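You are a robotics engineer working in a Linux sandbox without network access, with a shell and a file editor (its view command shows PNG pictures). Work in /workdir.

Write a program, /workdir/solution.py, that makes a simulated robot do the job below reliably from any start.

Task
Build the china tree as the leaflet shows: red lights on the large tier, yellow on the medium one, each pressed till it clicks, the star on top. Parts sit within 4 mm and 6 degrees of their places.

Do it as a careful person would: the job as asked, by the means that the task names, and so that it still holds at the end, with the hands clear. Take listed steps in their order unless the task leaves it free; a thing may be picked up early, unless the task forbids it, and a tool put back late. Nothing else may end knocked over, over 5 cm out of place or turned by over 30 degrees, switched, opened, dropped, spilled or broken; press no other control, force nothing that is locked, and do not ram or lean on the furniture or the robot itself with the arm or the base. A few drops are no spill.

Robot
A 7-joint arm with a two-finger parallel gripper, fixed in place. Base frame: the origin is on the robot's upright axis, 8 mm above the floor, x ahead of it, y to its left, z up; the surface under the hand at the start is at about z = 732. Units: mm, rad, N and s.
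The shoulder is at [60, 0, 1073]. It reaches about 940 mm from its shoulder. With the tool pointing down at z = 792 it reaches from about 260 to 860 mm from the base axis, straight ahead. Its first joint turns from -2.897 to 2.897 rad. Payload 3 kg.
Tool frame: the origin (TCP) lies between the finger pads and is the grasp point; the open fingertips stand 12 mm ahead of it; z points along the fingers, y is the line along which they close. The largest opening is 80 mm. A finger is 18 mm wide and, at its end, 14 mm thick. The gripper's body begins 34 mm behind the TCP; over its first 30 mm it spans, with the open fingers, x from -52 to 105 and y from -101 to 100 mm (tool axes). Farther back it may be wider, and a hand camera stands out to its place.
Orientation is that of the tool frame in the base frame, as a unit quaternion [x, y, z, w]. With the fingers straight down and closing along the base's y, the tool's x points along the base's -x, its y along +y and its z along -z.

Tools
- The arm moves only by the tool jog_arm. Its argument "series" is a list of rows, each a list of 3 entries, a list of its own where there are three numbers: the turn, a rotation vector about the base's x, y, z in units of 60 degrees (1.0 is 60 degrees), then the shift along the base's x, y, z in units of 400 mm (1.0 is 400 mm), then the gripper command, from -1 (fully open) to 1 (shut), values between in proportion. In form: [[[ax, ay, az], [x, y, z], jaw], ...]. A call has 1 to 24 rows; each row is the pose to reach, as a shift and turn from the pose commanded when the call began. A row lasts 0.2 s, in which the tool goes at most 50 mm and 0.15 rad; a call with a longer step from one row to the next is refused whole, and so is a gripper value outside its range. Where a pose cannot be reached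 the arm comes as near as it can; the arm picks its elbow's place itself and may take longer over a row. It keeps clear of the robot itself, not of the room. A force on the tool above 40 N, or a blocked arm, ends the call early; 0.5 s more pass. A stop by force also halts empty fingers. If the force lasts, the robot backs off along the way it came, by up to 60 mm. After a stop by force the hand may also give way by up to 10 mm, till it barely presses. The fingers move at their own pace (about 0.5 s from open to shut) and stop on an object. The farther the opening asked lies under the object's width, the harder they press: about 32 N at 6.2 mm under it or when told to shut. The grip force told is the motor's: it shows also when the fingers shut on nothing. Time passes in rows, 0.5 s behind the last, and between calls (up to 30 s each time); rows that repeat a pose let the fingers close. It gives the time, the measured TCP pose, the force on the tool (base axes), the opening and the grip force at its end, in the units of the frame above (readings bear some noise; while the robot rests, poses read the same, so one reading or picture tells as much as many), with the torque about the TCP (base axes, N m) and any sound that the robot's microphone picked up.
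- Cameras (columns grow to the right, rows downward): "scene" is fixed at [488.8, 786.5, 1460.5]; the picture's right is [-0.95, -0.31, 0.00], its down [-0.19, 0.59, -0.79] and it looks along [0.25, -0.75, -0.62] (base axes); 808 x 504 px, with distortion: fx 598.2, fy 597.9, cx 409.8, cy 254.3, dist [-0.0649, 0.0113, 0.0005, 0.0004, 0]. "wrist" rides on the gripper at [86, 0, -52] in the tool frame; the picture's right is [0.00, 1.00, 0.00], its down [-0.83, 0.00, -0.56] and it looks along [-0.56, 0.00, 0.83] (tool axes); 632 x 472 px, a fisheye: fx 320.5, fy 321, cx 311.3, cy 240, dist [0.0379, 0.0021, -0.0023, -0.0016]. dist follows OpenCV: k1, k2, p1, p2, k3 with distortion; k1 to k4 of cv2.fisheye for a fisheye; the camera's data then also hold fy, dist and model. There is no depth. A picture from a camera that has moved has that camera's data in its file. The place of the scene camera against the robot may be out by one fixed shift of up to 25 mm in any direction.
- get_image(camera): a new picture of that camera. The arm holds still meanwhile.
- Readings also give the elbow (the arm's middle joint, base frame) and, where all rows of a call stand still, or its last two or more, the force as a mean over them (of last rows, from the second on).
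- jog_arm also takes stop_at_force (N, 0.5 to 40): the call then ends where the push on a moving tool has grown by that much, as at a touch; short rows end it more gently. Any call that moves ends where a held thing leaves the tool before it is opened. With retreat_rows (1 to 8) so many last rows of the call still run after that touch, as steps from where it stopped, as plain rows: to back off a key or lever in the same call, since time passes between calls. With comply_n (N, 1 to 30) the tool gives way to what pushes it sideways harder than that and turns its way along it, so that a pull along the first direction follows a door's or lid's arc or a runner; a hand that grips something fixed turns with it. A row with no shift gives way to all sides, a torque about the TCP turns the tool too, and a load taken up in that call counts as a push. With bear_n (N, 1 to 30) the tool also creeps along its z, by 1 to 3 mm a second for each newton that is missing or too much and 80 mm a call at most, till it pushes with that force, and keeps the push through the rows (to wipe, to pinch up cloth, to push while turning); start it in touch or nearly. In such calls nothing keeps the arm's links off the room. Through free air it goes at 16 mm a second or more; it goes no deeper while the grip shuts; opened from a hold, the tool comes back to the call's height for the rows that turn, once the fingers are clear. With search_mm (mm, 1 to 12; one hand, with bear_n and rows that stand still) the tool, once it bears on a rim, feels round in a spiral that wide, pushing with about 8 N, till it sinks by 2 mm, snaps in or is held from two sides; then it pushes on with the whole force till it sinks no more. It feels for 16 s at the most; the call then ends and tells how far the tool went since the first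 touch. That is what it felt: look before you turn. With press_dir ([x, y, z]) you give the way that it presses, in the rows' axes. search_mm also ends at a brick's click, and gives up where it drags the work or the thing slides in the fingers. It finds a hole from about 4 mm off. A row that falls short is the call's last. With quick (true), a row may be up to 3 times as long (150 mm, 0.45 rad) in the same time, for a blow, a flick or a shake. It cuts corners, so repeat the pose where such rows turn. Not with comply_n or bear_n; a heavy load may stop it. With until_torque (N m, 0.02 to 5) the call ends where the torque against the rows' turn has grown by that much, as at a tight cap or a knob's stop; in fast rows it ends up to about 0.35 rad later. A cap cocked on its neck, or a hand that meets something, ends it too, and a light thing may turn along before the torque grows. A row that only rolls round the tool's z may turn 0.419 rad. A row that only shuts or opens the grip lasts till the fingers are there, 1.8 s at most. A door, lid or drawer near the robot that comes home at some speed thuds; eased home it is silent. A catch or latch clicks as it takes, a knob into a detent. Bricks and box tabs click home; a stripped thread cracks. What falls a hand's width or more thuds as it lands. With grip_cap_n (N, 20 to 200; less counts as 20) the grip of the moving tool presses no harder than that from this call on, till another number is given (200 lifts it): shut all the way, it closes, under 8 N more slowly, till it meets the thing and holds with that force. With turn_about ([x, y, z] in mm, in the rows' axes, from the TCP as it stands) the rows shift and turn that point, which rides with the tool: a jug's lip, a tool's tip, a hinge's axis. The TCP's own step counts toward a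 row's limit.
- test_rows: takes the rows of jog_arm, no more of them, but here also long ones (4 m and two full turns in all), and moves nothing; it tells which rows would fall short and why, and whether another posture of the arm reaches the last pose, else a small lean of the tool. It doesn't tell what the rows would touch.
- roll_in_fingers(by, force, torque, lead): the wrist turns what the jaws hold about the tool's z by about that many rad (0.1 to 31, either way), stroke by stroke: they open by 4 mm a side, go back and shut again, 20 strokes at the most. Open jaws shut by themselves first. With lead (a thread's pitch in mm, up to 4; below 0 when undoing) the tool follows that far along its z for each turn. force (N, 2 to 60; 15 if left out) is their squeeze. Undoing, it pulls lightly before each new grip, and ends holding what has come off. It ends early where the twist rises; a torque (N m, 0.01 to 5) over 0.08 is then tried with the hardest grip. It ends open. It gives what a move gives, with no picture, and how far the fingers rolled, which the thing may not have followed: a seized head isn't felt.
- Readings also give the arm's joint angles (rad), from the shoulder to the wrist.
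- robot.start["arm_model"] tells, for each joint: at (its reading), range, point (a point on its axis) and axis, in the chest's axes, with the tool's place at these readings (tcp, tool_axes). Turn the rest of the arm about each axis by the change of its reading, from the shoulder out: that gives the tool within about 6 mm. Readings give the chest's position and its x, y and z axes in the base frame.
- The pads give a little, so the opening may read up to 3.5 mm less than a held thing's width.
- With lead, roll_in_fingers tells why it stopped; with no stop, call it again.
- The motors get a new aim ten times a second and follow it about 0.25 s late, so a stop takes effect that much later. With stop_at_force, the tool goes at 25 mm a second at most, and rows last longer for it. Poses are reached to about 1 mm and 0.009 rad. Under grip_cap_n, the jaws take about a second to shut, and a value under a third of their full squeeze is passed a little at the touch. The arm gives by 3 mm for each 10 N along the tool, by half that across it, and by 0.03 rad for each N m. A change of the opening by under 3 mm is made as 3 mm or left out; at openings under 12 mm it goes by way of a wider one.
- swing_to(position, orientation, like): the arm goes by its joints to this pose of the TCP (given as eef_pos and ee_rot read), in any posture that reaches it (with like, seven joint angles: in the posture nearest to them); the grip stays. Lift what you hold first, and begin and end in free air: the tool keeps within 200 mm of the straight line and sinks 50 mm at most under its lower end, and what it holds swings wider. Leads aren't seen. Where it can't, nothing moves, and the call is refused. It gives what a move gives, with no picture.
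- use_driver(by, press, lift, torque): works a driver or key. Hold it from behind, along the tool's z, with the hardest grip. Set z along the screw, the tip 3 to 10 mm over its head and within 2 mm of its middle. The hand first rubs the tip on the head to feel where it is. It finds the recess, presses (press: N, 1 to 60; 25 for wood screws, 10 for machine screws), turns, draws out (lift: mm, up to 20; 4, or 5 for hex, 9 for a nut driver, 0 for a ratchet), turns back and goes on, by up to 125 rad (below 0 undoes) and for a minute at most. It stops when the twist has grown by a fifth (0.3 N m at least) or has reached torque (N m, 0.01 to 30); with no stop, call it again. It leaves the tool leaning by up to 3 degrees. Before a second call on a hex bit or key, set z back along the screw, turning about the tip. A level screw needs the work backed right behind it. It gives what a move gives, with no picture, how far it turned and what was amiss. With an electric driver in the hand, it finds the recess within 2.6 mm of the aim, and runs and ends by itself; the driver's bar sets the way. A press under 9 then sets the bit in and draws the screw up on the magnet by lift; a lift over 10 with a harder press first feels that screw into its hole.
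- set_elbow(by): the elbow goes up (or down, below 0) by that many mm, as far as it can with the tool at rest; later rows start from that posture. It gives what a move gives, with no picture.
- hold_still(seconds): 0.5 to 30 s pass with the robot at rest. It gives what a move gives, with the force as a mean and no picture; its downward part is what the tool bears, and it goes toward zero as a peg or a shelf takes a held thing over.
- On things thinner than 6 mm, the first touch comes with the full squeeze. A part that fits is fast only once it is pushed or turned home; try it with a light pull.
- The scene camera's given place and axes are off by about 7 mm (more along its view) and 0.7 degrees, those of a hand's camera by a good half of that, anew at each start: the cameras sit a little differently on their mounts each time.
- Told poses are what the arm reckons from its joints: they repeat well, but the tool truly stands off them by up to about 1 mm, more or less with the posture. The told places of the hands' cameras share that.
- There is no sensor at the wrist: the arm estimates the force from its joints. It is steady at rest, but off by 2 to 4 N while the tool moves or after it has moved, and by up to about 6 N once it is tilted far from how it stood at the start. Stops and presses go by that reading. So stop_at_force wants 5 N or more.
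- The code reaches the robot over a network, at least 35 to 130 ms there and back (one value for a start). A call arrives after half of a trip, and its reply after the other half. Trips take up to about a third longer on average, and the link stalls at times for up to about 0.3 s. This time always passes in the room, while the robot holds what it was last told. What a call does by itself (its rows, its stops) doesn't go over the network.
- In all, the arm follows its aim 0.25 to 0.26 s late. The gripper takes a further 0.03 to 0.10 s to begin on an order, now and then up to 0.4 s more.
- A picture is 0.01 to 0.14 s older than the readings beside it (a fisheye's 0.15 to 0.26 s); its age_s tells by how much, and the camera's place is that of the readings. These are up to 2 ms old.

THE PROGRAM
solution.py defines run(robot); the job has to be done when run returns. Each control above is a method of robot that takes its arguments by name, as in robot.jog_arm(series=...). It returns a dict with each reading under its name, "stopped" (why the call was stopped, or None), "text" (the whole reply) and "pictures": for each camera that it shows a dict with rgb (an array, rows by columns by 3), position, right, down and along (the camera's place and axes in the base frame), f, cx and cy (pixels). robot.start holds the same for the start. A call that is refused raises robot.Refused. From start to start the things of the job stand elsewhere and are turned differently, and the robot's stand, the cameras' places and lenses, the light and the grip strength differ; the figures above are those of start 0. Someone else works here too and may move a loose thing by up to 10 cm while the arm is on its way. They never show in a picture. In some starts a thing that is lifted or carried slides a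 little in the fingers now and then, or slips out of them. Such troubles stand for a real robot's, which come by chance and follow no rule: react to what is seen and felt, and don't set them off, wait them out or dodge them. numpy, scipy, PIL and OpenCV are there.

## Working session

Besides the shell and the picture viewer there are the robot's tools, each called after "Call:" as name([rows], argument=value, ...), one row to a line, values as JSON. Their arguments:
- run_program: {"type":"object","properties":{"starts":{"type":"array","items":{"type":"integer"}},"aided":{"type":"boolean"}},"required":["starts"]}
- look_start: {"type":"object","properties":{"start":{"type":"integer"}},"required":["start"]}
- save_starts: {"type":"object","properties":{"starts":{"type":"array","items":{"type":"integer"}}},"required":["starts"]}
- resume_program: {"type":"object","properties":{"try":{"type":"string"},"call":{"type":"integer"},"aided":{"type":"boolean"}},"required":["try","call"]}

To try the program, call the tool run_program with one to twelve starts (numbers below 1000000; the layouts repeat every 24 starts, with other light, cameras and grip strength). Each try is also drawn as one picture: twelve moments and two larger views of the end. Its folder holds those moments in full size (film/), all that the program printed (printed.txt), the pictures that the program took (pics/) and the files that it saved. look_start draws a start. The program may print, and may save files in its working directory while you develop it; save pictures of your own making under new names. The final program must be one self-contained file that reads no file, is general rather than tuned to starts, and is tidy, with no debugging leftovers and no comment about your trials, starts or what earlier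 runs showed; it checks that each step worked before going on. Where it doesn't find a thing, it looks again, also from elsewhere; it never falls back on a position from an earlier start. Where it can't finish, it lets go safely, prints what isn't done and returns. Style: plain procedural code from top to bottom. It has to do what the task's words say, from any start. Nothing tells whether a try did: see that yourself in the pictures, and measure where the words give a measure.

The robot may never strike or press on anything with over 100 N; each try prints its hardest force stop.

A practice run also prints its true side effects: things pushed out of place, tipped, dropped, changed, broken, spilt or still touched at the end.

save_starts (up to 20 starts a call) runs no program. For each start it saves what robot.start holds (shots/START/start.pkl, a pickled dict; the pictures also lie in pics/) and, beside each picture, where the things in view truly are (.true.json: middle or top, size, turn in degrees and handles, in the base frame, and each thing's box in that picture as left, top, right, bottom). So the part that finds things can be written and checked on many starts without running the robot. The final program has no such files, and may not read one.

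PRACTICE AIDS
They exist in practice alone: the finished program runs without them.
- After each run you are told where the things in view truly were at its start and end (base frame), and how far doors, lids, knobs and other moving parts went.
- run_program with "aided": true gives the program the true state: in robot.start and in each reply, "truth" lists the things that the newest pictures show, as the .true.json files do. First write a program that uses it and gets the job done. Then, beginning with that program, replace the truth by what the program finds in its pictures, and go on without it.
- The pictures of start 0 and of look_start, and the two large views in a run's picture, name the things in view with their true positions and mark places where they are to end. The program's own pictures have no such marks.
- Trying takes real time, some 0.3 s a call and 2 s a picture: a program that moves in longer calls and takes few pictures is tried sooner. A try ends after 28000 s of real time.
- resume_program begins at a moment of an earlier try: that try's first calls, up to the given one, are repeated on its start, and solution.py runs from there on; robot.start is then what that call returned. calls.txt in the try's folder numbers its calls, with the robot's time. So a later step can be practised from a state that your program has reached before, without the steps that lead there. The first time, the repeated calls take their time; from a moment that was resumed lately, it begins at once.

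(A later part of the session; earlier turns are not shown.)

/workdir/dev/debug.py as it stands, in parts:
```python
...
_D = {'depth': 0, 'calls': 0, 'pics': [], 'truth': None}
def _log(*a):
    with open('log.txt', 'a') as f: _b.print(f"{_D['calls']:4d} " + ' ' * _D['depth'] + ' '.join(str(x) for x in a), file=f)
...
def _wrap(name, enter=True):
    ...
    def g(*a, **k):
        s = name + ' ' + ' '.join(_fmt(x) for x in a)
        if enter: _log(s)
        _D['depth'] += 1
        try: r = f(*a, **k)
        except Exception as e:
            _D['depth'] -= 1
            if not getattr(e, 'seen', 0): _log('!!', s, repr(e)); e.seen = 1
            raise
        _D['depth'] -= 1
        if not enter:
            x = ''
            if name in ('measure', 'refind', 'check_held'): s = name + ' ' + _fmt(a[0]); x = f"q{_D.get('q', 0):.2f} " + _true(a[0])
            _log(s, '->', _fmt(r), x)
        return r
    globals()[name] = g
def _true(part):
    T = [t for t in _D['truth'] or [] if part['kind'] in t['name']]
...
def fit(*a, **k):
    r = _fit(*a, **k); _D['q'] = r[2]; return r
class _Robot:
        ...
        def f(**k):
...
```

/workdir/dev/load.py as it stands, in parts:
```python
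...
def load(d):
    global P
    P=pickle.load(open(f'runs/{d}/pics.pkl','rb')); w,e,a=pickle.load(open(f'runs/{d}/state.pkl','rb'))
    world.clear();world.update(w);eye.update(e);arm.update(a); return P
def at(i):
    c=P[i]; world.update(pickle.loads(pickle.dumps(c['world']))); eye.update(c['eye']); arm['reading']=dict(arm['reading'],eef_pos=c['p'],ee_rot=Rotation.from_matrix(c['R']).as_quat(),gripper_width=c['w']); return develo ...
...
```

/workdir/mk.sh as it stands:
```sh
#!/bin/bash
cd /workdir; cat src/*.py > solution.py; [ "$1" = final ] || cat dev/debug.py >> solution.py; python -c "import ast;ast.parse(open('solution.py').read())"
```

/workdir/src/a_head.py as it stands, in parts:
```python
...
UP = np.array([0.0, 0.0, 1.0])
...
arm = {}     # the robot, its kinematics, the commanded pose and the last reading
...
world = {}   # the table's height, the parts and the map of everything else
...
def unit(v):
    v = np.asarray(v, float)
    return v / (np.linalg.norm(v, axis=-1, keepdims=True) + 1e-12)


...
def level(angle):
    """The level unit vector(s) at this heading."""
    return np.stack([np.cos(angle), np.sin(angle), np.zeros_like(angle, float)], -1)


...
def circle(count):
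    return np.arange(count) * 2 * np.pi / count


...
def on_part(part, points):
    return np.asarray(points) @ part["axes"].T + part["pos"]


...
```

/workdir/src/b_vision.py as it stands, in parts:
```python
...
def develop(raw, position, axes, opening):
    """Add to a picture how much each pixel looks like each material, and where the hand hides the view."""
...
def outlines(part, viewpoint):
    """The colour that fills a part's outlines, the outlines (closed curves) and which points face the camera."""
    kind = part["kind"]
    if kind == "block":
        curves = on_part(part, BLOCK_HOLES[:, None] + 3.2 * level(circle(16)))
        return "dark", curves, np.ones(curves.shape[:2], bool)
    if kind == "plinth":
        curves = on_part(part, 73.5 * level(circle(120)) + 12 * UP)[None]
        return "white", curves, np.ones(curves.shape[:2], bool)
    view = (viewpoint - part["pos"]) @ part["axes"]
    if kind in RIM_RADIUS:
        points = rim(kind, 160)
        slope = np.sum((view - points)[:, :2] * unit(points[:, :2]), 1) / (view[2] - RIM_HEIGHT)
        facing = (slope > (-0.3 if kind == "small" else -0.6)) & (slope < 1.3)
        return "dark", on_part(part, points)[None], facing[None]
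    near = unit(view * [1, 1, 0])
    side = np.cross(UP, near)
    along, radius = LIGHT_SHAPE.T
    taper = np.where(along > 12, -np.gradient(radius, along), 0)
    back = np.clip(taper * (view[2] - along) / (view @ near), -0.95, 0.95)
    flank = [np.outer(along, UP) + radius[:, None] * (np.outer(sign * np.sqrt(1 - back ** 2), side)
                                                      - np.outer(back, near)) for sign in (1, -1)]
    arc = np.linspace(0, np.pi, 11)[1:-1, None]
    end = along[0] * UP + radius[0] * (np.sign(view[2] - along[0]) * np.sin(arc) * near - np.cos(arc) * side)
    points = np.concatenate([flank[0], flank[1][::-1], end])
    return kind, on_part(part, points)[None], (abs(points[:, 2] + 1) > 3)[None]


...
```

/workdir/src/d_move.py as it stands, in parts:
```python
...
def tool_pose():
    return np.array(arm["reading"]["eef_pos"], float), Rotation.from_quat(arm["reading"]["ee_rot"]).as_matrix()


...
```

View /workdir/v/s.png

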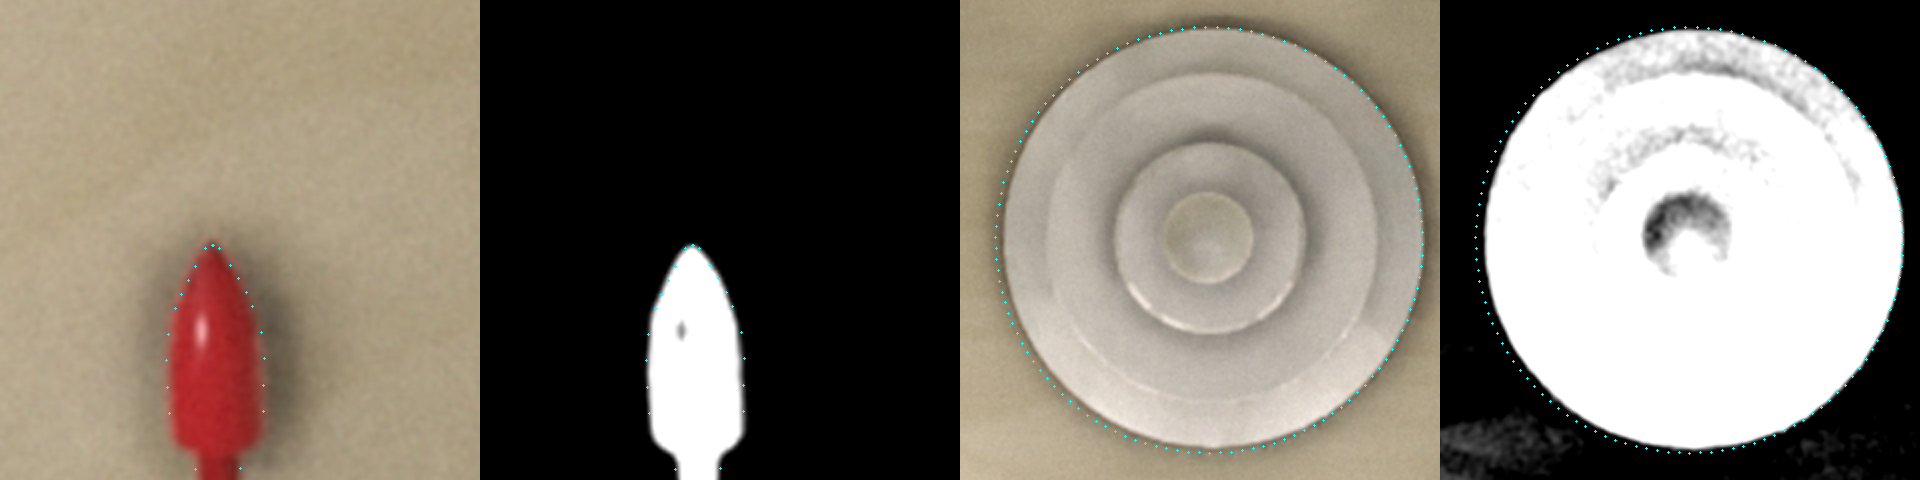

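```bash
cd /workdir; python - <<'EOF'
exec(open('/workdir/dev/load.py').read())
load('016_start0'); p=at(19)
Q=pickle.load(open('runs/004_start0/pics.pkl','rb')); Q2=pickle.load(open('runs/015_start0/pics.pkl','rb'))
V=[p]+[develop(c,c['p'],c['R'],c['w']) for c in Q[4:8]+[c for c in Q2 if 'plinth' in c['tag']]]
print([round(np.degrees(np.arccos(unit(v['position']-[677,57,744])[2]))) for v in V])
for r,z in ((72.5,10),(72,12),(71.5,14),(71,16),(70.3,18),(69.7,20),(69,22)):
    def outlines(part,v):
        c=on_part(part,r*level(circle(120))+z*UP)[None]; return 'white',c,np.ones(c.shape[:2],bool)
    print(r,z,[(str(f[0]['pos'][:2]-[677,57]),round(float(f[2]),2)) for f in [fit(world['plinth'],[v],(3,3,0,0,0,0)) for v in V]])
EOF
python - <<'EOF'
s=open('/workdir/dev/debug.py').read()
s=s.replace('''            return r
        return f
_run''','''            _watch(n, k, r)
            return r
        return f
def _watch(n, k, r):
    T = r.get('truth'); O = _D.get('last'); _D['last'] = T
    if not T or not O or n == 'get_image' or len(T) != len(O): return
    for t, o in zip(T, O):
        d = np.subtract(t['centre'], o['centre'])
        if arm['held'] and arm['held']['kind'] in t['name'] and np.linalg.norm(o['centre'] - tool_pose()[0]) < 45:
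            R = Rotation.from_quat(r['ee_rot']).as_matrix(); e = (t['centre'] - np.array(r['eef_pos'])) @ R - (o['centre'] - tool_pose()[0]) @ tool_pose()[1]
            if np.linalg.norm(e) > 1.9: _log('~~ in hand', n, t['name'][:6], e, t['yaw'], t['tilt'], r['gripper_width'])
        elif np.linalg.norm(d) > 2.1 or abs(t['tilt'] - o['tilt']) > 2:
            _log('~~ moved', n, t['name'][:6], o['centre'], d, t['yaw'] - o['yaw'], t['tilt'], 'tcp', r['eef_pos'], r['gripper_width'])
_run''')
open('/workdir/dev/debug.py','w').write(s)
EOF
```

```text
[1, 1, 35, 35, 48, 24]
72.5 10 [('[-0.73 -1.35]', 0.97), ('[-1.27 -1.9 ]', 0.49), ('[-1.28 -2.98]', 0.71), ('[-1.19  0.1 ]', 0.44), ('[-2.08 -0.67]', 0.47), ('[-0.9  -0.94]', 0.75)]
72 12 [('[-0.74 -1.38]', 0.99), ('[-1.11 -1.88]', 0.55), ('[-1.51 -4.11]', 0.75), ('[-1.51  1.07]', 0.47), ('[-3.81 -0.74]', 0.47), ('[-0.29 -0.97]', 0.98)]
71.5 14 [('[-0.77 -1.4 ]', 0.99), ('[-0.09 -2.  ]', 0.72), ('[-1.87 -5.22]', 0.69), ('[-1.8   2.07]', 0.57), ('[-5.55 -0.95]', 0.51), ('[ 0.5  -0.98]', 0.97)]
71 16 [('[-0.78 -1.43]', 1.0), ('[-0.35 -1.94]', 0.82), ('[-2.52 -6.14]', 0.56), ('[-2.07  3.07]', 0.69), ('[-7.3 -1.1]', 0.54), ('[ 1.33 -0.96]', 0.91)]
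70.3 18 [('[-0.78 -1.49]', 1.0), ('[-0.32 -1.88]', 0.76), ('[-3.02 -7.3 ]', 0.52), ('[-2.52  4.29]', 0.71), ('[-9.32 -1.18]', 0.52), ('[ 2.23 -0.93]', 0.88)]
69.7 20 [('[-0.8  -1.53]', 1.0), ('[-0.42 -1.85]', 0.81), ('[-3.56 -8.34]', 0.51), ('[-2.97  5.43]', 0.68), ('[-10.22  -1.2 ]', 0.38), ('[ 3.   -1.08]', 0.74)]
69 22 [('[-0.81 -1.56]', 1.0), ('[-0.37 -1.81]', 0.73), ('[-4.05 -9.48]', 0.47), ('[-3.46  6.67]', 0.7), ('[-10.9   -1.09]', 0.21), ('[ 3.86 -1.15]', 0.57)]
```

```bash
cd /workdir; sed -i 's/73.5 \* level(circle(120)) + 12 \* UP/73 * level(circle(120)) + 8.5 * UP/' src/b_vision.py; ./mk.sh; cat > lg <<'EOF'
#!/bin/bash
# lg run [from] [to] [extra grep -v]
awk -v a=${2:-0} -v b=${3:-99999} '$1+0>=a && $1+0<=b || $1+0==0&&NR>3' /workdir/runs/$1/log.txt | grep -v -e travel -e ' pic ' -e find_large -e set_table -e put_away -e "${4:-zzz}" | sed 's/  */ /g' | cut -c1-190
EOF
chmod +x lg
```

```text
(no output)
```

Call:
run_program(starts=[0], aided=true)

```text
start 0: the program ran to its end; ended at 361 s after 256 calls; force stops 0; side effects: ct red0 is still touched; picture: runs/017_start0/film.png
truly, at the start (base frame, mm): china tree plinth middle [677.0, 57.0, 776.0], turned -90.0 degrees; large tree tier middle [680.0, 318.0, 771.0], turned 12.0 degrees; medium tree tier middle [701.0, -122.0, 769.0], turned -89.0 degrees; small tree tier middle [680.0, -352.0, 774.0], turned -41.0 degrees; tree star middle [542.0, -241.0, 773.0], turned -95.0 degrees; red tree light middle [512.0, -334.0, 738.0], turned 40.0 degrees; red tree light middle [868.0, -222.0, 738.0], turned 155.0 degrees; red tree light middle [406.0, -123.0, 738.0], turned -153.0 degrees; red tree light middle [537.0, 87.0, 738.0], turned 133.0 degrees; yellow tree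 light middle [824.0, 62.0, 738.0], turned -166.0 degrees; yellow tree light middle [472.0, 16.0, 738.0], turned -60.0 degrees; yellow tree light middle [558.0, 146.0, 738.0], turned -128.0 degrees; yellow tree light middle [443.0, -277.0, 738.0], turned 172.0 degrees; drilled teak block middle [549.0, -159.0, 742.0], turned -95.0 degrees
truly, at the end (base frame, mm): china tree plinth middle [677.0, 57.0, 776.0], turned -90.0 degrees; large tree tier middle [677.0, 57.0, 805.0], turned 6.0 degrees; medium tree tier middle [701.0, -122.0, 769.0], turned -89.0 degrees; tree star middle [542.0, -242.0, 773.0], turned -95.0 degrees; red tree light middle [622.0, -11.0, 826.0], turned -84.0 degrees; red tree light middle [868.0, -222.0, 738.0], turned 155.0 degrees; red tree light middle [428.0, 244.0, 738.0], turned -180.0 degrees; red tree light middle [482.0, 271.0, 738.0], turned 30.0 degrees; yellow tree light middle [472.0, 16.0, 738.0], turned -60.0 degrees; yellow tree light middle [443.0, -277.0, 738.0], turned 172.0 degrees; drilled teak block middle [549.0, -160.0, 742.0], turned -95.0 degrees; china tree leaflet middle [977.0, 254.0, 865.0], turned -93.0 degrees
clearing round the plinth: the fingers missed the yellow part
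the red lights: it found no way there; nothing moved
the red lights: a red light does not click
the red lights: no room or reach to lay a light down
the red lights: no room or reach to lay a light down
Not done: the red lights, the medium tier, the yellow lights, the small tier, the star
```

```bash
cd /workdir; ./lg 017_start0 36
```

```text
 36 measure block@[ 545.6 -159.5 735.9]/-94.6/0.0 -> 4.73 q1.00 true[ 3.4 0.5 -3.9] y-95.0 t0
 36 find_loose_lights <6> -> [] 
 36 clear_round_plinth 
 36 move_aside red@[541.7 78.1 738.6]/132.0/90.0
 39 refind red@[542.5 78.8 738.6]/132.0/90.0 -> True q1.00 true[ 0.2 1.9 -0.6] y133.0 t90
 41 feel_down 744.70 3 -> -0.00 
 43 lay_down red@[542.5 78.8 738.6]/132.0/90.0
 48 feel_down 745.60 3 -> -0.10 
 49 ~~ moved jog_arm red tr [478.0, 269.0, 739.0] [ 4. 2. -1.] -2.0 90 tcp [479.4, 266.1, 745.5] 23.0
 50 move_aside yellow@[831.5 62. 738.6]/-164.0/90.0
 55 refind yellow@[832.2 63.5 738.6]/-164.0/90.0 -> True q1.00 true[-0. 0.9 -0.6] y-166.0 t90
 56 ~~ moved jog_arm yellow [824.0, 62.0, 738.0] [-11. 92. 1.] 102.0 90 tcp [819.6, 60.4, 780.9] 24.0
 57 feel_down 746.30 3 -> -0.40 
 61 !! move_aside yellow@[831.5 62. 738.6]/-164.0/90.0 Trouble('the fingers missed the yellow part')
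 61 survey 
 81 find_loose_lights <6> -> [] 
 81 clear_round_plinth 
 81 move_aside yellow@[804.5 147.9 738.6]/28.0/90.0
 85 refind yellow@[803.8 148.6 738.6]/28.0/90.0 -> True q1.00 true[1.7 1.4 0.4] y-64.0 t90
 87 feel_down 746.30 3 -> -0.20 
 89 lay_down yellow@[803.8 148.6 738.4]/28.0/90.0
 91 ~~ moved swing_to drille [977.0, 254.0, 865.0] [-428. -413. -123.] -2.0 0 tcp [476.6, -433.2, 992.3] 11.2
 94 feel_down 747.00 3 -> -0.50 
 96 move_aside yellow@[563. 150.3 738.6]/-128.0/90.0
 102 refind yellow@[563. 151.8 738.6]/-128.0/90.0 -> True q1.00 true[ 0.2 0.9 -0.6] y-128.0 t90
 104 feel_down 744.70 3 -> -0.10 
 106 lay_down yellow@[563. 151.8 738.5]/-128.0/90.0
 111 feel_down 745.60 3 -> -0.00 
 112 ~~ moved jog_arm yellow [580.0, -407.0, 738.0] [ 4. -3. 0.] 0.0 90 tcp [580.0, -406.1, 745.5] 23.0
 113 place_plinth 
 118 measure plinth@[675.8 55.8 732.4]/0.0/0.0 -> 1.88 q0.95 true[1.2 1.2 0.1] y-90.0 t0
 118 seat_tier large
 121 measure plinth@[675.9 55.7 732.4]/0.0/0.0 -> 0.16 q0.96 true[1.1 1.3 0.1] y-90.0 t0
 121 take_china large@[678.5 316.4 732.4]/55.0/0.0 [(array([675.9, 55.7, 766.4]), array([[ 0.6, -0.8, 0. ],
 
 124 measure large@[680.4 316.7 731.9]/57.0/0.1 -> 1.85 q0.91 true[-0.3 1.3 0.1] y12.0 t0
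 126 feel_down 801.93 0 -> -0.33 
 134 feel_down 838.96 4 9 2.00 -> -0.66 
 134 peck [676.3 54.9 839. ] 53.00 -> [0. 0. 0.] 
 139 measure large@[676.4 55.3 766. ]/49.9/0.1 -> 0.59 q0.92 true[ 0.7 0.7 -0. ] y5.0 t0
 139 is_seated large -> True 
 139 fit_lights red large
 139 stand_up red@[ 412.3 -120.9 738.6]/-152.0/90.0
 142 refind red@[ 412.3 -120.1 738.6]/-152.0/90.0 -> True q0.92 true[ 1.2 1.1 -0.6] y-153.0 t90
 144 feel_down 747.20 3 -> -0.30 
 147 lay_down red@[ 411.9 -119.7 782.8]/-152.1/89.9
 150 feel_down 748.20 3 -> 0.20 
 152 survey 
 172 find_loose_lights <6> -> [] 
 172 fit_lights red large
 172 stand_up red@[ 504.8 -341.8 738.6]/40.0/90.0
 172 move_aside red@[ 504.8 -341.8 738.6]/40.0/90.0
 175 refind red@[ 504. -341.1 738.6]/40.0/90.0 -> True q0.92 true[ 1.5 1.6 -0.6] y40.0 t90
 177 feel_down 744.70 3 -> -0.30 
 179 lay_down red@[ 504. -341.1 738.3]/40.0/90.0
 181 ~~ moved swing_to china [549.0, -159.0, 742.0] [428. 413. 123.] 2.0 0 tcp [554.5, 289.9, 892.4] 11.2
 184 feel_down 745.60 3 -> -0.30 
 185 ~~ moved jog_arm red tr [553.0, 295.0, 739.0] [ 4. 2. -1.] 2.0 90 tcp [554.6, 291.3, 745.3] 23.0
 191 refind red@[561.2 288.6 738.6]/120.0/90.0 -> False q0.92 true[ 0.1 1. -0.6] y30.0 t90
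 194 refind red@[561.2 288.6 738.6]/120.0/90.0 -> True q0.92 true[ 0.1 1. -0.6] y30.0 t90
 196 feel_down 747.19 3 -> -0.39 
 200 ~~ moved swing_to drille [977.0, 254.0, 865.0] [-428. -413. -123.] -2.0 0 tcp [530.3, -81.5, 892.7] 10.9
 203 measure block@[ 548.7 -159.3 732.6]/-94.4/0.1 -> 0.55 q1.00 true[ 0.3 0.2 -0.6] y-95.0 t0
 203 check_held red@[535.2 -72.7 835.6]/55.5/0.3 -> 0.46 q0.54 true[-0.2 0.7 -0.1] y-77.0 t0
 205 feel_down 767.05 4 6.00 3.50 -> 0.25 
 205 peck [529.5 -82.5 767.1] 8 -> [0. 0. 0.] 
 206 ~~ moved jog_arm red tr [535.0, -74.0, 763.0] [ 1. 0. -2.] 0.0 0 tcp [529.7, -82.9, 767.3] 19.8
 207 take_from_block red@[535.1 -74.3 752.5]/0.0/0.0 20.30 0.00 12.40
 211 measure block@[ 548.8 -159. 732.5]/-94.4/0.1 -> 0.28 q0.88 true[ 0.2 -1. -0.5] y-95.0 t0
 213 feel_down 774.07 0 -> 0.43 
 215 press_in red@[534.8 -73.7 771.3]/0.0/0.0 large
 220 measure large@[676.1 55.6 765.9]/49.9/0.2 -> 0.43 q0.90 true[0.9 0.5 0.1] y5.0 t0
 220 check_held red@[618.6 -13.3 824.1]/-5.7/0.2 -> 0.34 q0.51 true[ 0.4 1.3 -0.6] y-83.0 t0
 222 * None stopped in row 14: the force o [620.7, -12.7, 815.7] [-2.6, -1.0, 5.8] 10.9
 222 ~~ moved jog_arm large [677.0, 56.0, 805.0] [-1. 0. 3.] 1.0 3 tcp [620.7, -12.7, 815.7] 10.9
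 223 ~~ moved jog_arm large [676.0, 56.0, 808.0] [ 1. 0. -3.] -2.0 0 tcp [618.5, -12.6, 838.4] 10.9
 225 measure large@[675.8 55.1 766.4]/49.6/0.3 -> 0.56 q0.87 true[ 1.1 1.1 -0.4] y4.0 t0
 225 check_held red@[617.8 -13.3 817.6]/-5.7/0.2 -> 0.38 q0.57 true[ 1.3 1.3 -1.1] y-83.0 t2
 227 * None stopped in row 12: the force o [618.8, -11.8, 816.2] [-1.4, -0.3, 6.5] 10.9
 227 ~~ moved jog_arm large [676.0, 56.0, 805.0] [-1. 0. 3.] 2.0 3 tcp [618.8, -11.8, 816.2] 10.9
 228 ~~ moved jog_arm large [675.0, 56.0, 808.0] [ 1. 0. -3.] -1.0 0 tcp [617.3, -11.3, 837.6] 10.9
 230 measure large@[675.5 55.8 766.2]/50.4/0.2 -> 0.82 q0.85 true[ 0.5 0.3 -0.2] y5.0 t0
 230 check_held red@[617.6 -12.6 815.7]/-5.7/0.2 -> 1.57 q0.51 true[ 0.4 1.6 -0.2] y-84.0 t7
 232 * None stopped in row 13: the force o [621.3, -13.4, 815.5] [-0.3, -0.1, 5.4] 10.9
 232 ~~ moved jog_arm large [676.0, 56.0, 805.0] [-1. -1. 4.] 2.0 4 tcp [621.3, -13.4, 815.5] 10.9
 233 ~~ moved jog_arm large [675.0, 55.0, 809.0] [ 1. 1. -4.] -1.0 0 tcp [619.6, -12.7, 839.3] 10.9
 235 measure large@[675.6 56.2 766.3]/51.4/0.5 -> 0.42 q0.87 true[ 0.3 0.1 -0.3] y6.0 t0
 235 check_held red@[619.2 -13.6 817.9]/-5.7/0.2 -> 0.86 q0.60 true[ 0.8 1.7 -0.4] y-84.0 t4
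 237 * None stopped in row 12: the force o [620.3, -14.1, 814.7] [0.5, 1.4, 4.9] 10.9
 237 ~~ moved jog_arm large [676.0, 56.0, 805.0] [-1. -1. 4.] 1.0 4 tcp [620.3, -14.1, 814.7] 10.9
 238 ~~ moved jog_arm large [675.0, 55.0, 809.0] [ 1. 1. -4.] -1.0 0 tcp [618.6, -13.4, 838.8] 10.9
 240 measure large@[675.7 55.7 766.4]/51.1/0.3 -> 0.54 q0.88 true[ 0.3 0.5 -0.4] y6.0 t0
 240 check_held red@[618.5 -14. 817.5]/-5.7/0.4 -> 0.23 q0.54 true[ 0.6 1.1 -0. ] y-84.0 t3
 242 * None stopped in row 13: the force o [621.0, -15.4, 814.3] [0.4, -0.1, 6.3] 10.9
 245 measure large@[675.7 55.8 766.4]/51.3/0.4 -> 0.17 q0.90 true[ 0.2 0.4 -0.4] y6.0 t0
 245 check_held red@[618.8 -14.5 818.7]/-5.5/0.5 -> 1.48 q0.49 true[ 1.2 0.6 -1.2] y-83.0 t1
 247 * None stopped in row 12: the force o [621.6, -13.7, 814.9] [0.3, 0.4, 5.4] 10.9
 247 ~~ moved jog_arm large [676.0, 56.0, 805.0] [0. 0. 3.] 1.0 3 tcp [621.6, -13.7, 814.9] 10.9
 248 ~~ moved jog_arm large [676.0, 56.0, 808.0] [ 1. 1. -3.] -1.0 0 tcp [620.7, -12.5, 837.5] 10.9
 250 measure large@[675.9 56.2 766.4]/50.9/0.4 -> 0.48 q0.85 true[ 1. 1. -0.4] y6.0 t0
 250 check_held red@[619.5 -13.2 817.4]/-5.7/0.2 -> 0.05 q0.51 true[ 1.5 1.2 -0.9] y-84.0 t3
 252 * None stopped in row 9: the force on [622.9, -12.8, 817.9] [-1.5, -0.4, 5.6] 10.9
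 255 measure large@[676.1 56.9 766.4]/51.5/0.4 -> 0.66 q0.88 true[ 0.8 0.4 -0.4] y6.0 t0
 255 !! press_in red@[534.8 -73.7 771.3]/0.0/0.0 large Trouble('a red light does not click')
 255 lay_down red@[621.1 -12. 818. ]/-5.5/0.3
 255 !! lay_down red@[621.1 -12. 818. ]/-5.5/0.3 Trouble('no room or reach to lay a light down')
 255 lay_down red@[621.1 -12. 818. ]/-5.5/0.3
 255 !! lay_down red@[621.1 -12. 818. ]/-5.5/0.3 Trouble('no room or reach to lay a light down')
 255 end 234.36854028701782 17.009680422 [ 2.8 -2.2 2.4 0. -0. -0.2]
```

```bash
cd /workdir && cat src/a_head.py src/b_vision.py
```

```text
"""Build the china tree in the order of its leaflet.

The hand camera finds and measures every part. A lying light is taken with the
hand leaning over it, stood up in the drilled block, taken again from above and
pressed into its socket while the hand's body keeps the tier from tipping.
Units are mm, rad and N, in the base frame.
"""
import cv2
import numpy as np
from scipy import ndimage
from scipy.optimize import least_squares
from scipy.spatial.transform import Rotation

DEG = np.pi / 180
UP = np.array([0.0, 0.0, 1.0])

# The parts. A tier's origin is the middle of its foot; it has eight lobes, and its
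# sockets lie on its x and y axes. A light's or the star's origin is its shoulder.
RIM_RADIUS = {"large": 92.2, "medium": 63.8, "small": 38.9}
RIM_HEIGHT = 9.5
SOCKET_RADIUS = {"large": 89.3, "medium": 62.4}
SOCKET_HEIGHT = 24.0
SEAT_HEIGHT = {"large": 34.0, "medium": 58.0, "small": 54.0, "star": 84.0}
NECK = {"plinth": (20, 74), "large": (53, 70), "medium": (39, 66), "small": (20, 75)}  # width, height
PROFILE = {  # height over radius
    "plinth": ([0, 10, 11, 27, 28, 55, 74], [87, 84, 45, 45, 34, 28, 12]),
    "large": ([0, 26.5, 27, 34, 80, 97, 105], [78, 78, 58, 57, 24, 24, 8]),
    "medium": ([0, 19.5, 20, 26, 53, 70, 75], [74, 74, 54, 53, 24, 24, 8]),
    "small": ([0, 10, 11, 41, 49], [84, 84, 66, 10, 8]),
}
LIGHTS = ("red", "yellow")
LIGHT_RADIUS = 6.2
LIGHT_SHAPE = np.array([[-10, 2.4], [-9, 3], [-6, 3], [-3, 3], [-0.1, 3], [0, 6.1], [3, 6.2], [7, 6.2], [11, 6.2],
                        [14.5, 5.9], [18, 4.9], [20, 4.1], [22, 3.2], [24, 2.2], [26.3, 1], [27, 0.1]])
STEM = {"red": 10.0, "yellow": 10.0, "star": 13.0}
BLOCK_SIZE = np.array([220.0, 75.0, 20.0])
BLOCK_HOLES = np.array([[x, y, 20.0] for y in (-20, 20) for x in (-83.6, -45.5, -7.5, 30.6)])
STAR_HOLE = np.array([82.0, 0.0, 20.0])
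RESTS_ON = {"large": "plinth", "medium": "large", "small": "medium"}
TABLE_ABOUT = 738.0

# The hand, and how it holds things.
CAMERA = np.array([86.0, 0.0, -52.0])
FINGERTIP = 12.3
PICK_LEAN = 50 * DEG
STAR_GRIP = 31.0
PRESS = {  # grip height over the light's shoulder, tilt, and the camera's bearings from the tier's middle
    "large": (20.3, 0.0, (np.pi / 2, -np.pi / 2)),
    "medium": (18.5, -13 * DEG, (0.0,)),
}

arm = {}     # the robot, its kinematics, the commanded pose and the last reading
eye = {}     # the table's colour and the camera mount's error
world = {}   # the table's height, the parts and the map of everything else


class Trouble(Exception):
    """A step did not work out."""


# ---------------------------------------------------------------- geometry

def unit(v):
    v = np.asarray(v, float)
    return v / (np.linalg.norm(v, axis=-1, keepdims=True) + 1e-12)


def turn(vector):
    return Rotation.from_rotvec(vector).as_matrix()


def turn_z(angle):
    return turn(np.multiply.outer(angle, UP))


def level(angle):
    """The level unit vector(s) at this heading."""
    return np.stack([np.cos(angle), np.sin(angle), np.zeros_like(angle, float)], -1)


def heading(v):
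    return np.arctan2(v[..., 1], v[..., 0])


def apart(a, b):
    """Distance seen from above."""
    return np.linalg.norm((a - b)[..., :2], axis=-1)


def wrap(angle, period=2 * np.pi):
    return (angle + period / 2) % period - period / 2


def circle(count):
    return np.arange(count) * 2 * np.pi / count


def combinations(*values):
    return [v.ravel() for v in np.meshgrid(*values, indexing="ij")]


def tool_axes(azimuth, tilt):
    """Tool orientation(s) with the camera looking toward azimuth. With a positive tilt the
    fingers point that way too; with a negative one the hand leans that way."""
    return turn_z(azimuth) @ turn(np.multiply.outer(np.pi - np.asarray(tilt), [0, 1.0, 0]))


def new_part(kind, position, axes, state="loose"):
    return {"kind": kind, "pos": np.array(position, float), "axes": axes, "state": state}


def on_part(part, points):
    return np.asarray(points) @ part["axes"].T + part["pos"]


def yaw_of(part):
    return heading(part["axes"][:, 0])


def lean_of(part):
    return np.arccos(np.clip(part["axes"][2, 2], -1, 1))


def rim(kind, count, outward=0.0):
    angle = circle(count)
    radius = RIM_RADIUS[kind] * (1 + 0.05 * np.cos(8 * angle)) + outward
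    return level(angle) * radius[:, None] + RIM_HEIGHT * UP


def sockets(kind):
    return level(circle(4)) * SOCKET_RADIUS[kind] + SOCKET_HEIGHT * UP


# ---------------------------------------------------------------- pictures

def camera_pose(picture, mount=None):
    """The camera's place and axes (rows), corrected by the mount's error."""
    mount = eye["mount"] if mount is None else mount
    return picture["position"] + mount[:3] @ picture["axes"], turn(mount[3:] * DEG).T @ picture["axes"]


def project(picture, points, mount=None):
    place, axes = camera_pose(picture, mount)
    seen = (points - place) @ axes.T
    radius = np.hypot(seen[..., 0], seen[..., 1]) + 1e-9
    angle = np.minimum(np.arctan2(radius, seen[..., 2]), 1.4)
    scale = angle * np.polyval([*picture["dist"][3::-1], 1], angle ** 2) / radius
    return seen[..., :2] * scale[..., None] * [picture["f"], picture["fy"]] + [picture["cx"], picture["cy"]]


def sample(image, pixels):
    return ndimage.map_coordinates(image, [pixels[..., 1], pixels[..., 0]], order=1, output=np.float32)


def ramp(value, low, high):
    return np.clip((value - low) / (high - low), 0, 1)


def develop(raw, position, axes, opening):
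    """Add to a picture how much each pixel looks like each material, and where the hand hides the view."""
    picture = dict(raw, position=np.array(raw["position"], float))
    picture["axes"] = Rotation.from_matrix([raw["right"], raw["down"], raw["along"]]).as_matrix()
    clear = np.zeros(raw["rgb"].shape[:2], np.uint8)
    cv2.circle(clear, (int(raw["cx"]), int(raw["cy"])), int(1.07 * raw["f"]), 1, -1)
    for piece in finger_pieces(opening) + [box_points([20], np.linspace(-100, 100, 9), [-35, -70])]:
        pixels = project(picture, piece @ axes.T + position)
        cv2.fillConvexPoly(clear, cv2.convexHull(pixels.astype(np.int32)), 0)
    margin = 9 if eye["mount"].any() else 41
    picture["clear"] = cv2.erode(clear, np.ones((margin, margin), np.uint8))

    logs = np.log(cv2.GaussianBlur(raw["rgb"].astype(np.float32), (0, 0), 0.8) + 4)
    chroma = logs[..., ::2] - logs[..., 1:2]
    if "wood" not in eye:
        eye["wood"] = np.median(chroma[picture["clear"] > 0], axis=0)
    warm, blue = np.moveaxis(chroma - eye["wood"], -1, 0)
    soft_warm, soft_blue = cv2.blur(warm, (3, 3)), cv2.blur(blue, (3, 3))
    picture["dark"] = -raw["rgb"][..., 0].astype(np.float32) / 100
    picture["shade"] = -logs[..., 1]
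    picture["green"] = ramp(-warm, 0.08, 0.18) * ramp(blue, 0.3, 0.2)
    picture["red"] = ramp(warm + 0.8 * np.minimum(blue, 0.1), 0.25, 0.7)
    picture["yellow"] = picture["star"] = ramp(-blue - 0.7 * abs(warm), 0.08, 0.4)
    picture["teak"] = ramp(warm, 0.1, 0.22)
    picture["white"] = ramp(soft_blue, 0.02, 0.1) * ramp(abs(soft_warm + 0.04), 0.12, 0.07)
    picture["wood"] = ramp(abs(soft_warm), 0.09, 0.05) * ramp(abs(soft_blue + 0.03), 0.105, 0.075)
    return picture


def looks_like(pictures, colour, points):
    """For each picture how much each point has this colour; nan where it is out of view."""
    values = []
    for picture in pictures:
        pixels = project(picture, points)
        values.append(np.where(sample(picture["clear"], pixels) > 0.99, sample(picture[colour], pixels), np.nan))
    return np.array(values)


def mean_seen(values, axis=None, unseen=0.0):
    return (np.nansum(values, axis) + 1e-6 * unseen) / (np.sum(~np.isnan(values), axis) + 1e-6)


def level_grid(centre, reach, pitch):
    steps = np.arange(-round(reach / pitch), round(reach / pitch) + 1) * pitch
    return np.stack(np.meshgrid(steps, steps, [0.0], indexing="ij"), -1)[:, :, 0] + centre


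def mean_under(image, mask):
    return cv2.filter2D(image.astype(np.float32), -1, (mask / mask.sum()).astype(np.float32),
                        borderType=cv2.BORDER_CONSTANT)


# ---------------------------------------------------------------- measuring by edges

def outlines(part, viewpoint):
    """The colour that fills a part's outlines, the outlines (closed curves) and which points face the camera."""
    kind = part["kind"]
    if kind == "block":
        curves = on_part(part, BLOCK_HOLES[:, None] + 3.2 * level(circle(16)))
        return "dark", curves, np.ones(curves.shape[:2], bool)
    if kind == "plinth":
        curves = on_part(part, 73 * level(circle(120)) + 8.5 * UP)[None]
        return "white", curves, np.ones(curves.shape[:2], bool)
    view = (viewpoint - part["pos"]) @ part["axes"]
    if kind in RIM_RADIUS:
        points = rim(kind, 160)
        slope = np.sum((view - points)[:, :2] * unit(points[:, :2]), 1) / (view[2] - RIM_HEIGHT)
        facing = (slope > (-0.3 if kind == "small" else -0.6)) & (slope < 1.3)
        return "dark", on_part(part, points)[None], facing[None]
    near = unit(view * [1, 1, 0])
    side = np.cross(UP, near)
    along, radius = LIGHT_SHAPE.T
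    taper = np.where(along > 12, -np.gradient(radius, along), 0)
    back = np.clip(taper * (view[2] - along) / (view @ near), -0.95, 0.95)
    flank = [np.outer(along, UP) + radius[:, None] * (np.outer(sign * np.sqrt(1 - back ** 2), side)
                                                      - np.outer(back, near)) for sign in (1, -1)]
    arc = np.linspace(0, np.pi, 11)[1:-1, None]
    end = along[0] * UP + radius[0] * (np.sign(view[2] - along[0]) * np.sin(arc) * near - np.cos(arc) * side)
    points = np.concatenate([flank[0], flank[1][::-1], end])
    return kind, on_part(part, points)[None], (abs(points[:, 2] + 1) > 3)[None]


def find_edges(picture, part, reach, mount):
    """Search across a part's predicted outlines for the true ones."""
    colour, curves, facing = outlines(part, camera_pose(picture, mount)[0])
    pixels = project(picture, curves, mount)
    tangent = unit(np.roll(pixels, -1, 1) - np.roll(pixels, 1, 1))
    normal = tangent[..., ::-1] * [1, -1]
    normal *= np.sign(np.sum(normal * (pixels - pixels.mean(1, keepdims=True)), (1, 2), keepdims=True))
    steps = np.arange(-reach - 1, reach + 1.01, 0.2)
    lines = pixels[:, :, None] + normal[:, :, None] * steps[:, None]
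    drop = -5 * ndimage.gaussian_filter1d(sample(picture[colour], lines), 4, order=1, mode="nearest")
    if part["state"] != "held" or part["kind"] in RIM_RADIUS:
        facing = facing & (sample(picture["clear"], lines).min(-1) > 0.99)
    return pixels + normal * steps[drop.argmax(-1)][..., None], normal, facing & (drop.max(-1) > 0.06), facing


def fit(part, pictures, freedom, frame=np.eye(3), reaches=(6, 3, 2), mount_freedom=(0,) * 6):
    """Fit a part's pose, and the camera's mount if that is left free, to the edges in the pictures.

    A freedom is the expected error along and about the frame's axes (mm, degrees). Returns the
    part at its new pose, the mount, and the share of its visible outline that lies on an edge."""
    scale = np.array([*freedom, *mount_freedom], float)
    free = np.flatnonzero(scale)

    def apply(x):
        change = np.zeros(12)
        change[free] = x * scale[free]
        moved = dict(part, pos=part["pos"] + frame @ change[:3], axes=turn(frame @ change[3:6] * DEG) @ part["axes"])
        return moved, eye["mount"] + change[6:]

    def misfit(x, edges):
        moved, mount = apply(x)
        gaps = [0.3 * x]
        for picture, (pixels, normal, found, _) in zip(pictures, edges):
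            curves = outlines(moved, camera_pose(picture, mount)[0])[1]
            gaps.append(np.sum((project(picture, curves, mount) - pixels) * normal, -1)[found])
        return np.concatenate(gaps)

    x = np.zeros(len(free))
    for reach in reaches:
        moved, mount = apply(x)
        edges = [find_edges(picture, moved, reach, mount) for picture in pictures]
        x = least_squares(misfit, x, loss="soft_l1" if reach > 3 else "cauchy", f_scale=0.6, args=(edges,),
                          max_nfev=25).x
    on_edge = np.sum(abs(misfit(x, edges)[len(x):]) < 1.0)
    return *apply(x), on_edge / sum(max(visible.sum(), 0.3 * visible.size) for *_, visible in edges)


# ---------------------------------------------------------------- finding the parts

def find_shape(kind, pictures, centre, reach):
    """Roughly find the plinth, a tier or the block, with its foot at the centre's height,
    by its colour, its size and the bare table round it."""
    colour, height = {"plinth": ("white", 9), "block": ("teak", 16)}.get(kind, ("green", RIM_HEIGHT))
    grid = level_grid(centre + height * UP, reach + 130, 4)
    inside = mean_seen(looks_like(pictures, colour, grid), 0, 0.4)
    around = np.nan_to_num(np.fmax.reduce(looks_like(pictures, "wood", grid)), nan=0.5)
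    offsets = level_grid(0, 140, 4)
    best_score, best = 0.4, None
    for yaw in np.arange(0, 180, 4) * DEG if kind == "block" else [0.0]:
        if kind == "block":
            beyond = (abs(offsets @ turn_z(yaw)) - BLOCK_SIZE / 2)[..., :2].max(-1)
        else:
            beyond = np.linalg.norm(offsets, axis=-1) - RIM_RADIUS.get(kind, 74)
        score = mean_under(inside, (beyond < 0) & (beyond > -30)) - mean_under(inside, (beyond > 2) & (beyond < 16))
        if centre[2] < world["table"] + 20:
            score *= ramp(mean_under(around, (beyond > 12) & (beyond < 26)), 0.1, 0.5)
        if score.max() > best_score:
            position = grid.reshape(-1, 3)[score.argmax()] - height * UP
            best_score, best = score.max(), new_part(kind, position, turn_z(yaw))
    return best


def hole_contrast(pictures, centres):
    """How much darker than their edge these spots are."""
    middle = looks_like(pictures, "shade", centres[..., None, :] + 1.3 * level(circle(3)))
    edge = looks_like(pictures, "shade", centres[..., None, :] + 5.5 * level(circle(6)))
    return mean_seen(np.clip(middle.mean(-1) - edge.mean(-1), -0.2, 0.6), (0, -1))


def align(part, pictures):
    """Settle a roughly found part: a tier by its lobes and sockets, the block by its holes."""
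    kind = part["kind"]
    if kind == "plinth":
        return part
    shifts = level_grid(part["pos"], 12, 2).reshape(-1, 1, 1, 3)
    if kind == "block":
        axes = turn_z(yaw_of(part) + np.add(*combinations([0, 180], np.arange(-6, 7, 2))) * DEG)
        score = hole_contrast(pictures, shifts + BLOCK_HOLES @ axes.transpose(0, 2, 1))
    else:
        axes = turn_z(np.arange(0, 45, 5) * DEG)
        inner, outer = (looks_like(pictures, "dark", shifts + rim(kind, 64, outward) @ axes.transpose(0, 2, 1))
                        for outward in (-2.5, 2.5))
        score = mean_seen(np.clip(inner - outer, -0.6, 0.6), (0, -1))
    i, j = np.unravel_index(score.argmax(), score.shape)
    return dict(part, pos=shifts[i, 0, 0], axes=axes[j])


def face_sockets(tier, pictures):
    """Of a tier's two sets of four lobes, take the one with the sockets."""
    if tier["kind"] not in SOCKET_RADIUS:
        return tier
    choices = [tier, dict(tier, axes=tier["axes"] @ turn_z(45 * DEG))]
    return max(choices, key=lambda t: hole_contrast(pictures, on_part(t, sockets(t["kind"]))))


def stands_in(colour, pictures, hole):
    """Whether a light of this colour, or the star, stands in the hole."""
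    heights = [20, 28, 36] if colour == "star" else [4, 10, 16]
    return mean_seen(looks_like(pictures, colour, hole + np.outer(heights, UP))) > 0.7


def match_light(colour, picture, centre):
    """The lying light that fits best close to this spot, and how well it fits (0 to 1)."""
    grid = level_grid(centre, 36, 0.75)
    image = mean_seen(looks_like([picture], colour, grid), 0).astype(np.float32)
    offsets = level_grid(0, 27, 0.75)
    view = unit(camera_pose(picture)[0] - centre)
    best_score, best = 0.0, None
    for yaw in circle(90):
        along, across, _ = np.moveaxis(offsets @ turn_z(yaw), -1, 0)
        radius = np.interp(along + 8.5, *LIGHT_SHAPE.T, left=-1, right=-1)
        stretch = np.hypot(1, view @ level(yaw + np.pi / 2) / view[2])
        template = ramp(radius * stretch - abs(across), -0.5, 1).astype(np.float32)
        score = cv2.matchTemplate(image, template, cv2.TM_CCORR) * 2
        score /= cv2.matchTemplate(image ** 2, cv2.dilate(template, np.ones((11, 11))), cv2.TM_CCORR) + np.sum(template ** 2)
        if score.max() > best_score:
            i, j = np.add(np.unravel_index(score.argmax(), score.shape), len(offsets) // 2)
            axes = turn_z(yaw) @ turn([0, np.pi / 2, 0])
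            best_score, best = score.max(), new_part(colour, grid[i, j] - 8.5 * level(yaw), axes)
    return best, best_score


def find_lights(colour, pictures, centre, reach):
    """The lights of one colour that lie at the centre's height, the surest first."""
    grid = level_grid(centre, reach, 3)
    fill = mean_seen(looks_like(pictures, colour, grid), 0)
    radius = np.linalg.norm(level_grid(0, 30, 3), axis=-1)
    score = mean_under(fill, radius < 9) - 2 * mean_under(fill, (radius > 22) & (radius < 30))
    peaks = (score == ndimage.maximum_filter(score, 7)) & (score > 0.15) & (room_to_edge(grid) > 5)
    found = []
    for spot in grid[peaks][np.argsort(-score[peaks])][:10]:
        views = [picture for picture in pictures
                 if looks_like([picture], colour, spot + 3 * level(circle(6))).mean() > 0.3
                 and not np.isnan(looks_like([picture], colour, spot + 20 * level(circle(8))).sum())
                 and in_sight(camera_pose(picture)[0], spot)]
        if views:
            light, quality = match_light(colour, min(views, key=lambda p: apart(p["position"], spot)), spot)
            if quality > 0.7 and all(apart(middle_of(light), middle_of(other)) > 9 for other in found):
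                found.append(light)
    return found


def middle_of(light):
    return on_part(light, 8.5 * UP)
```

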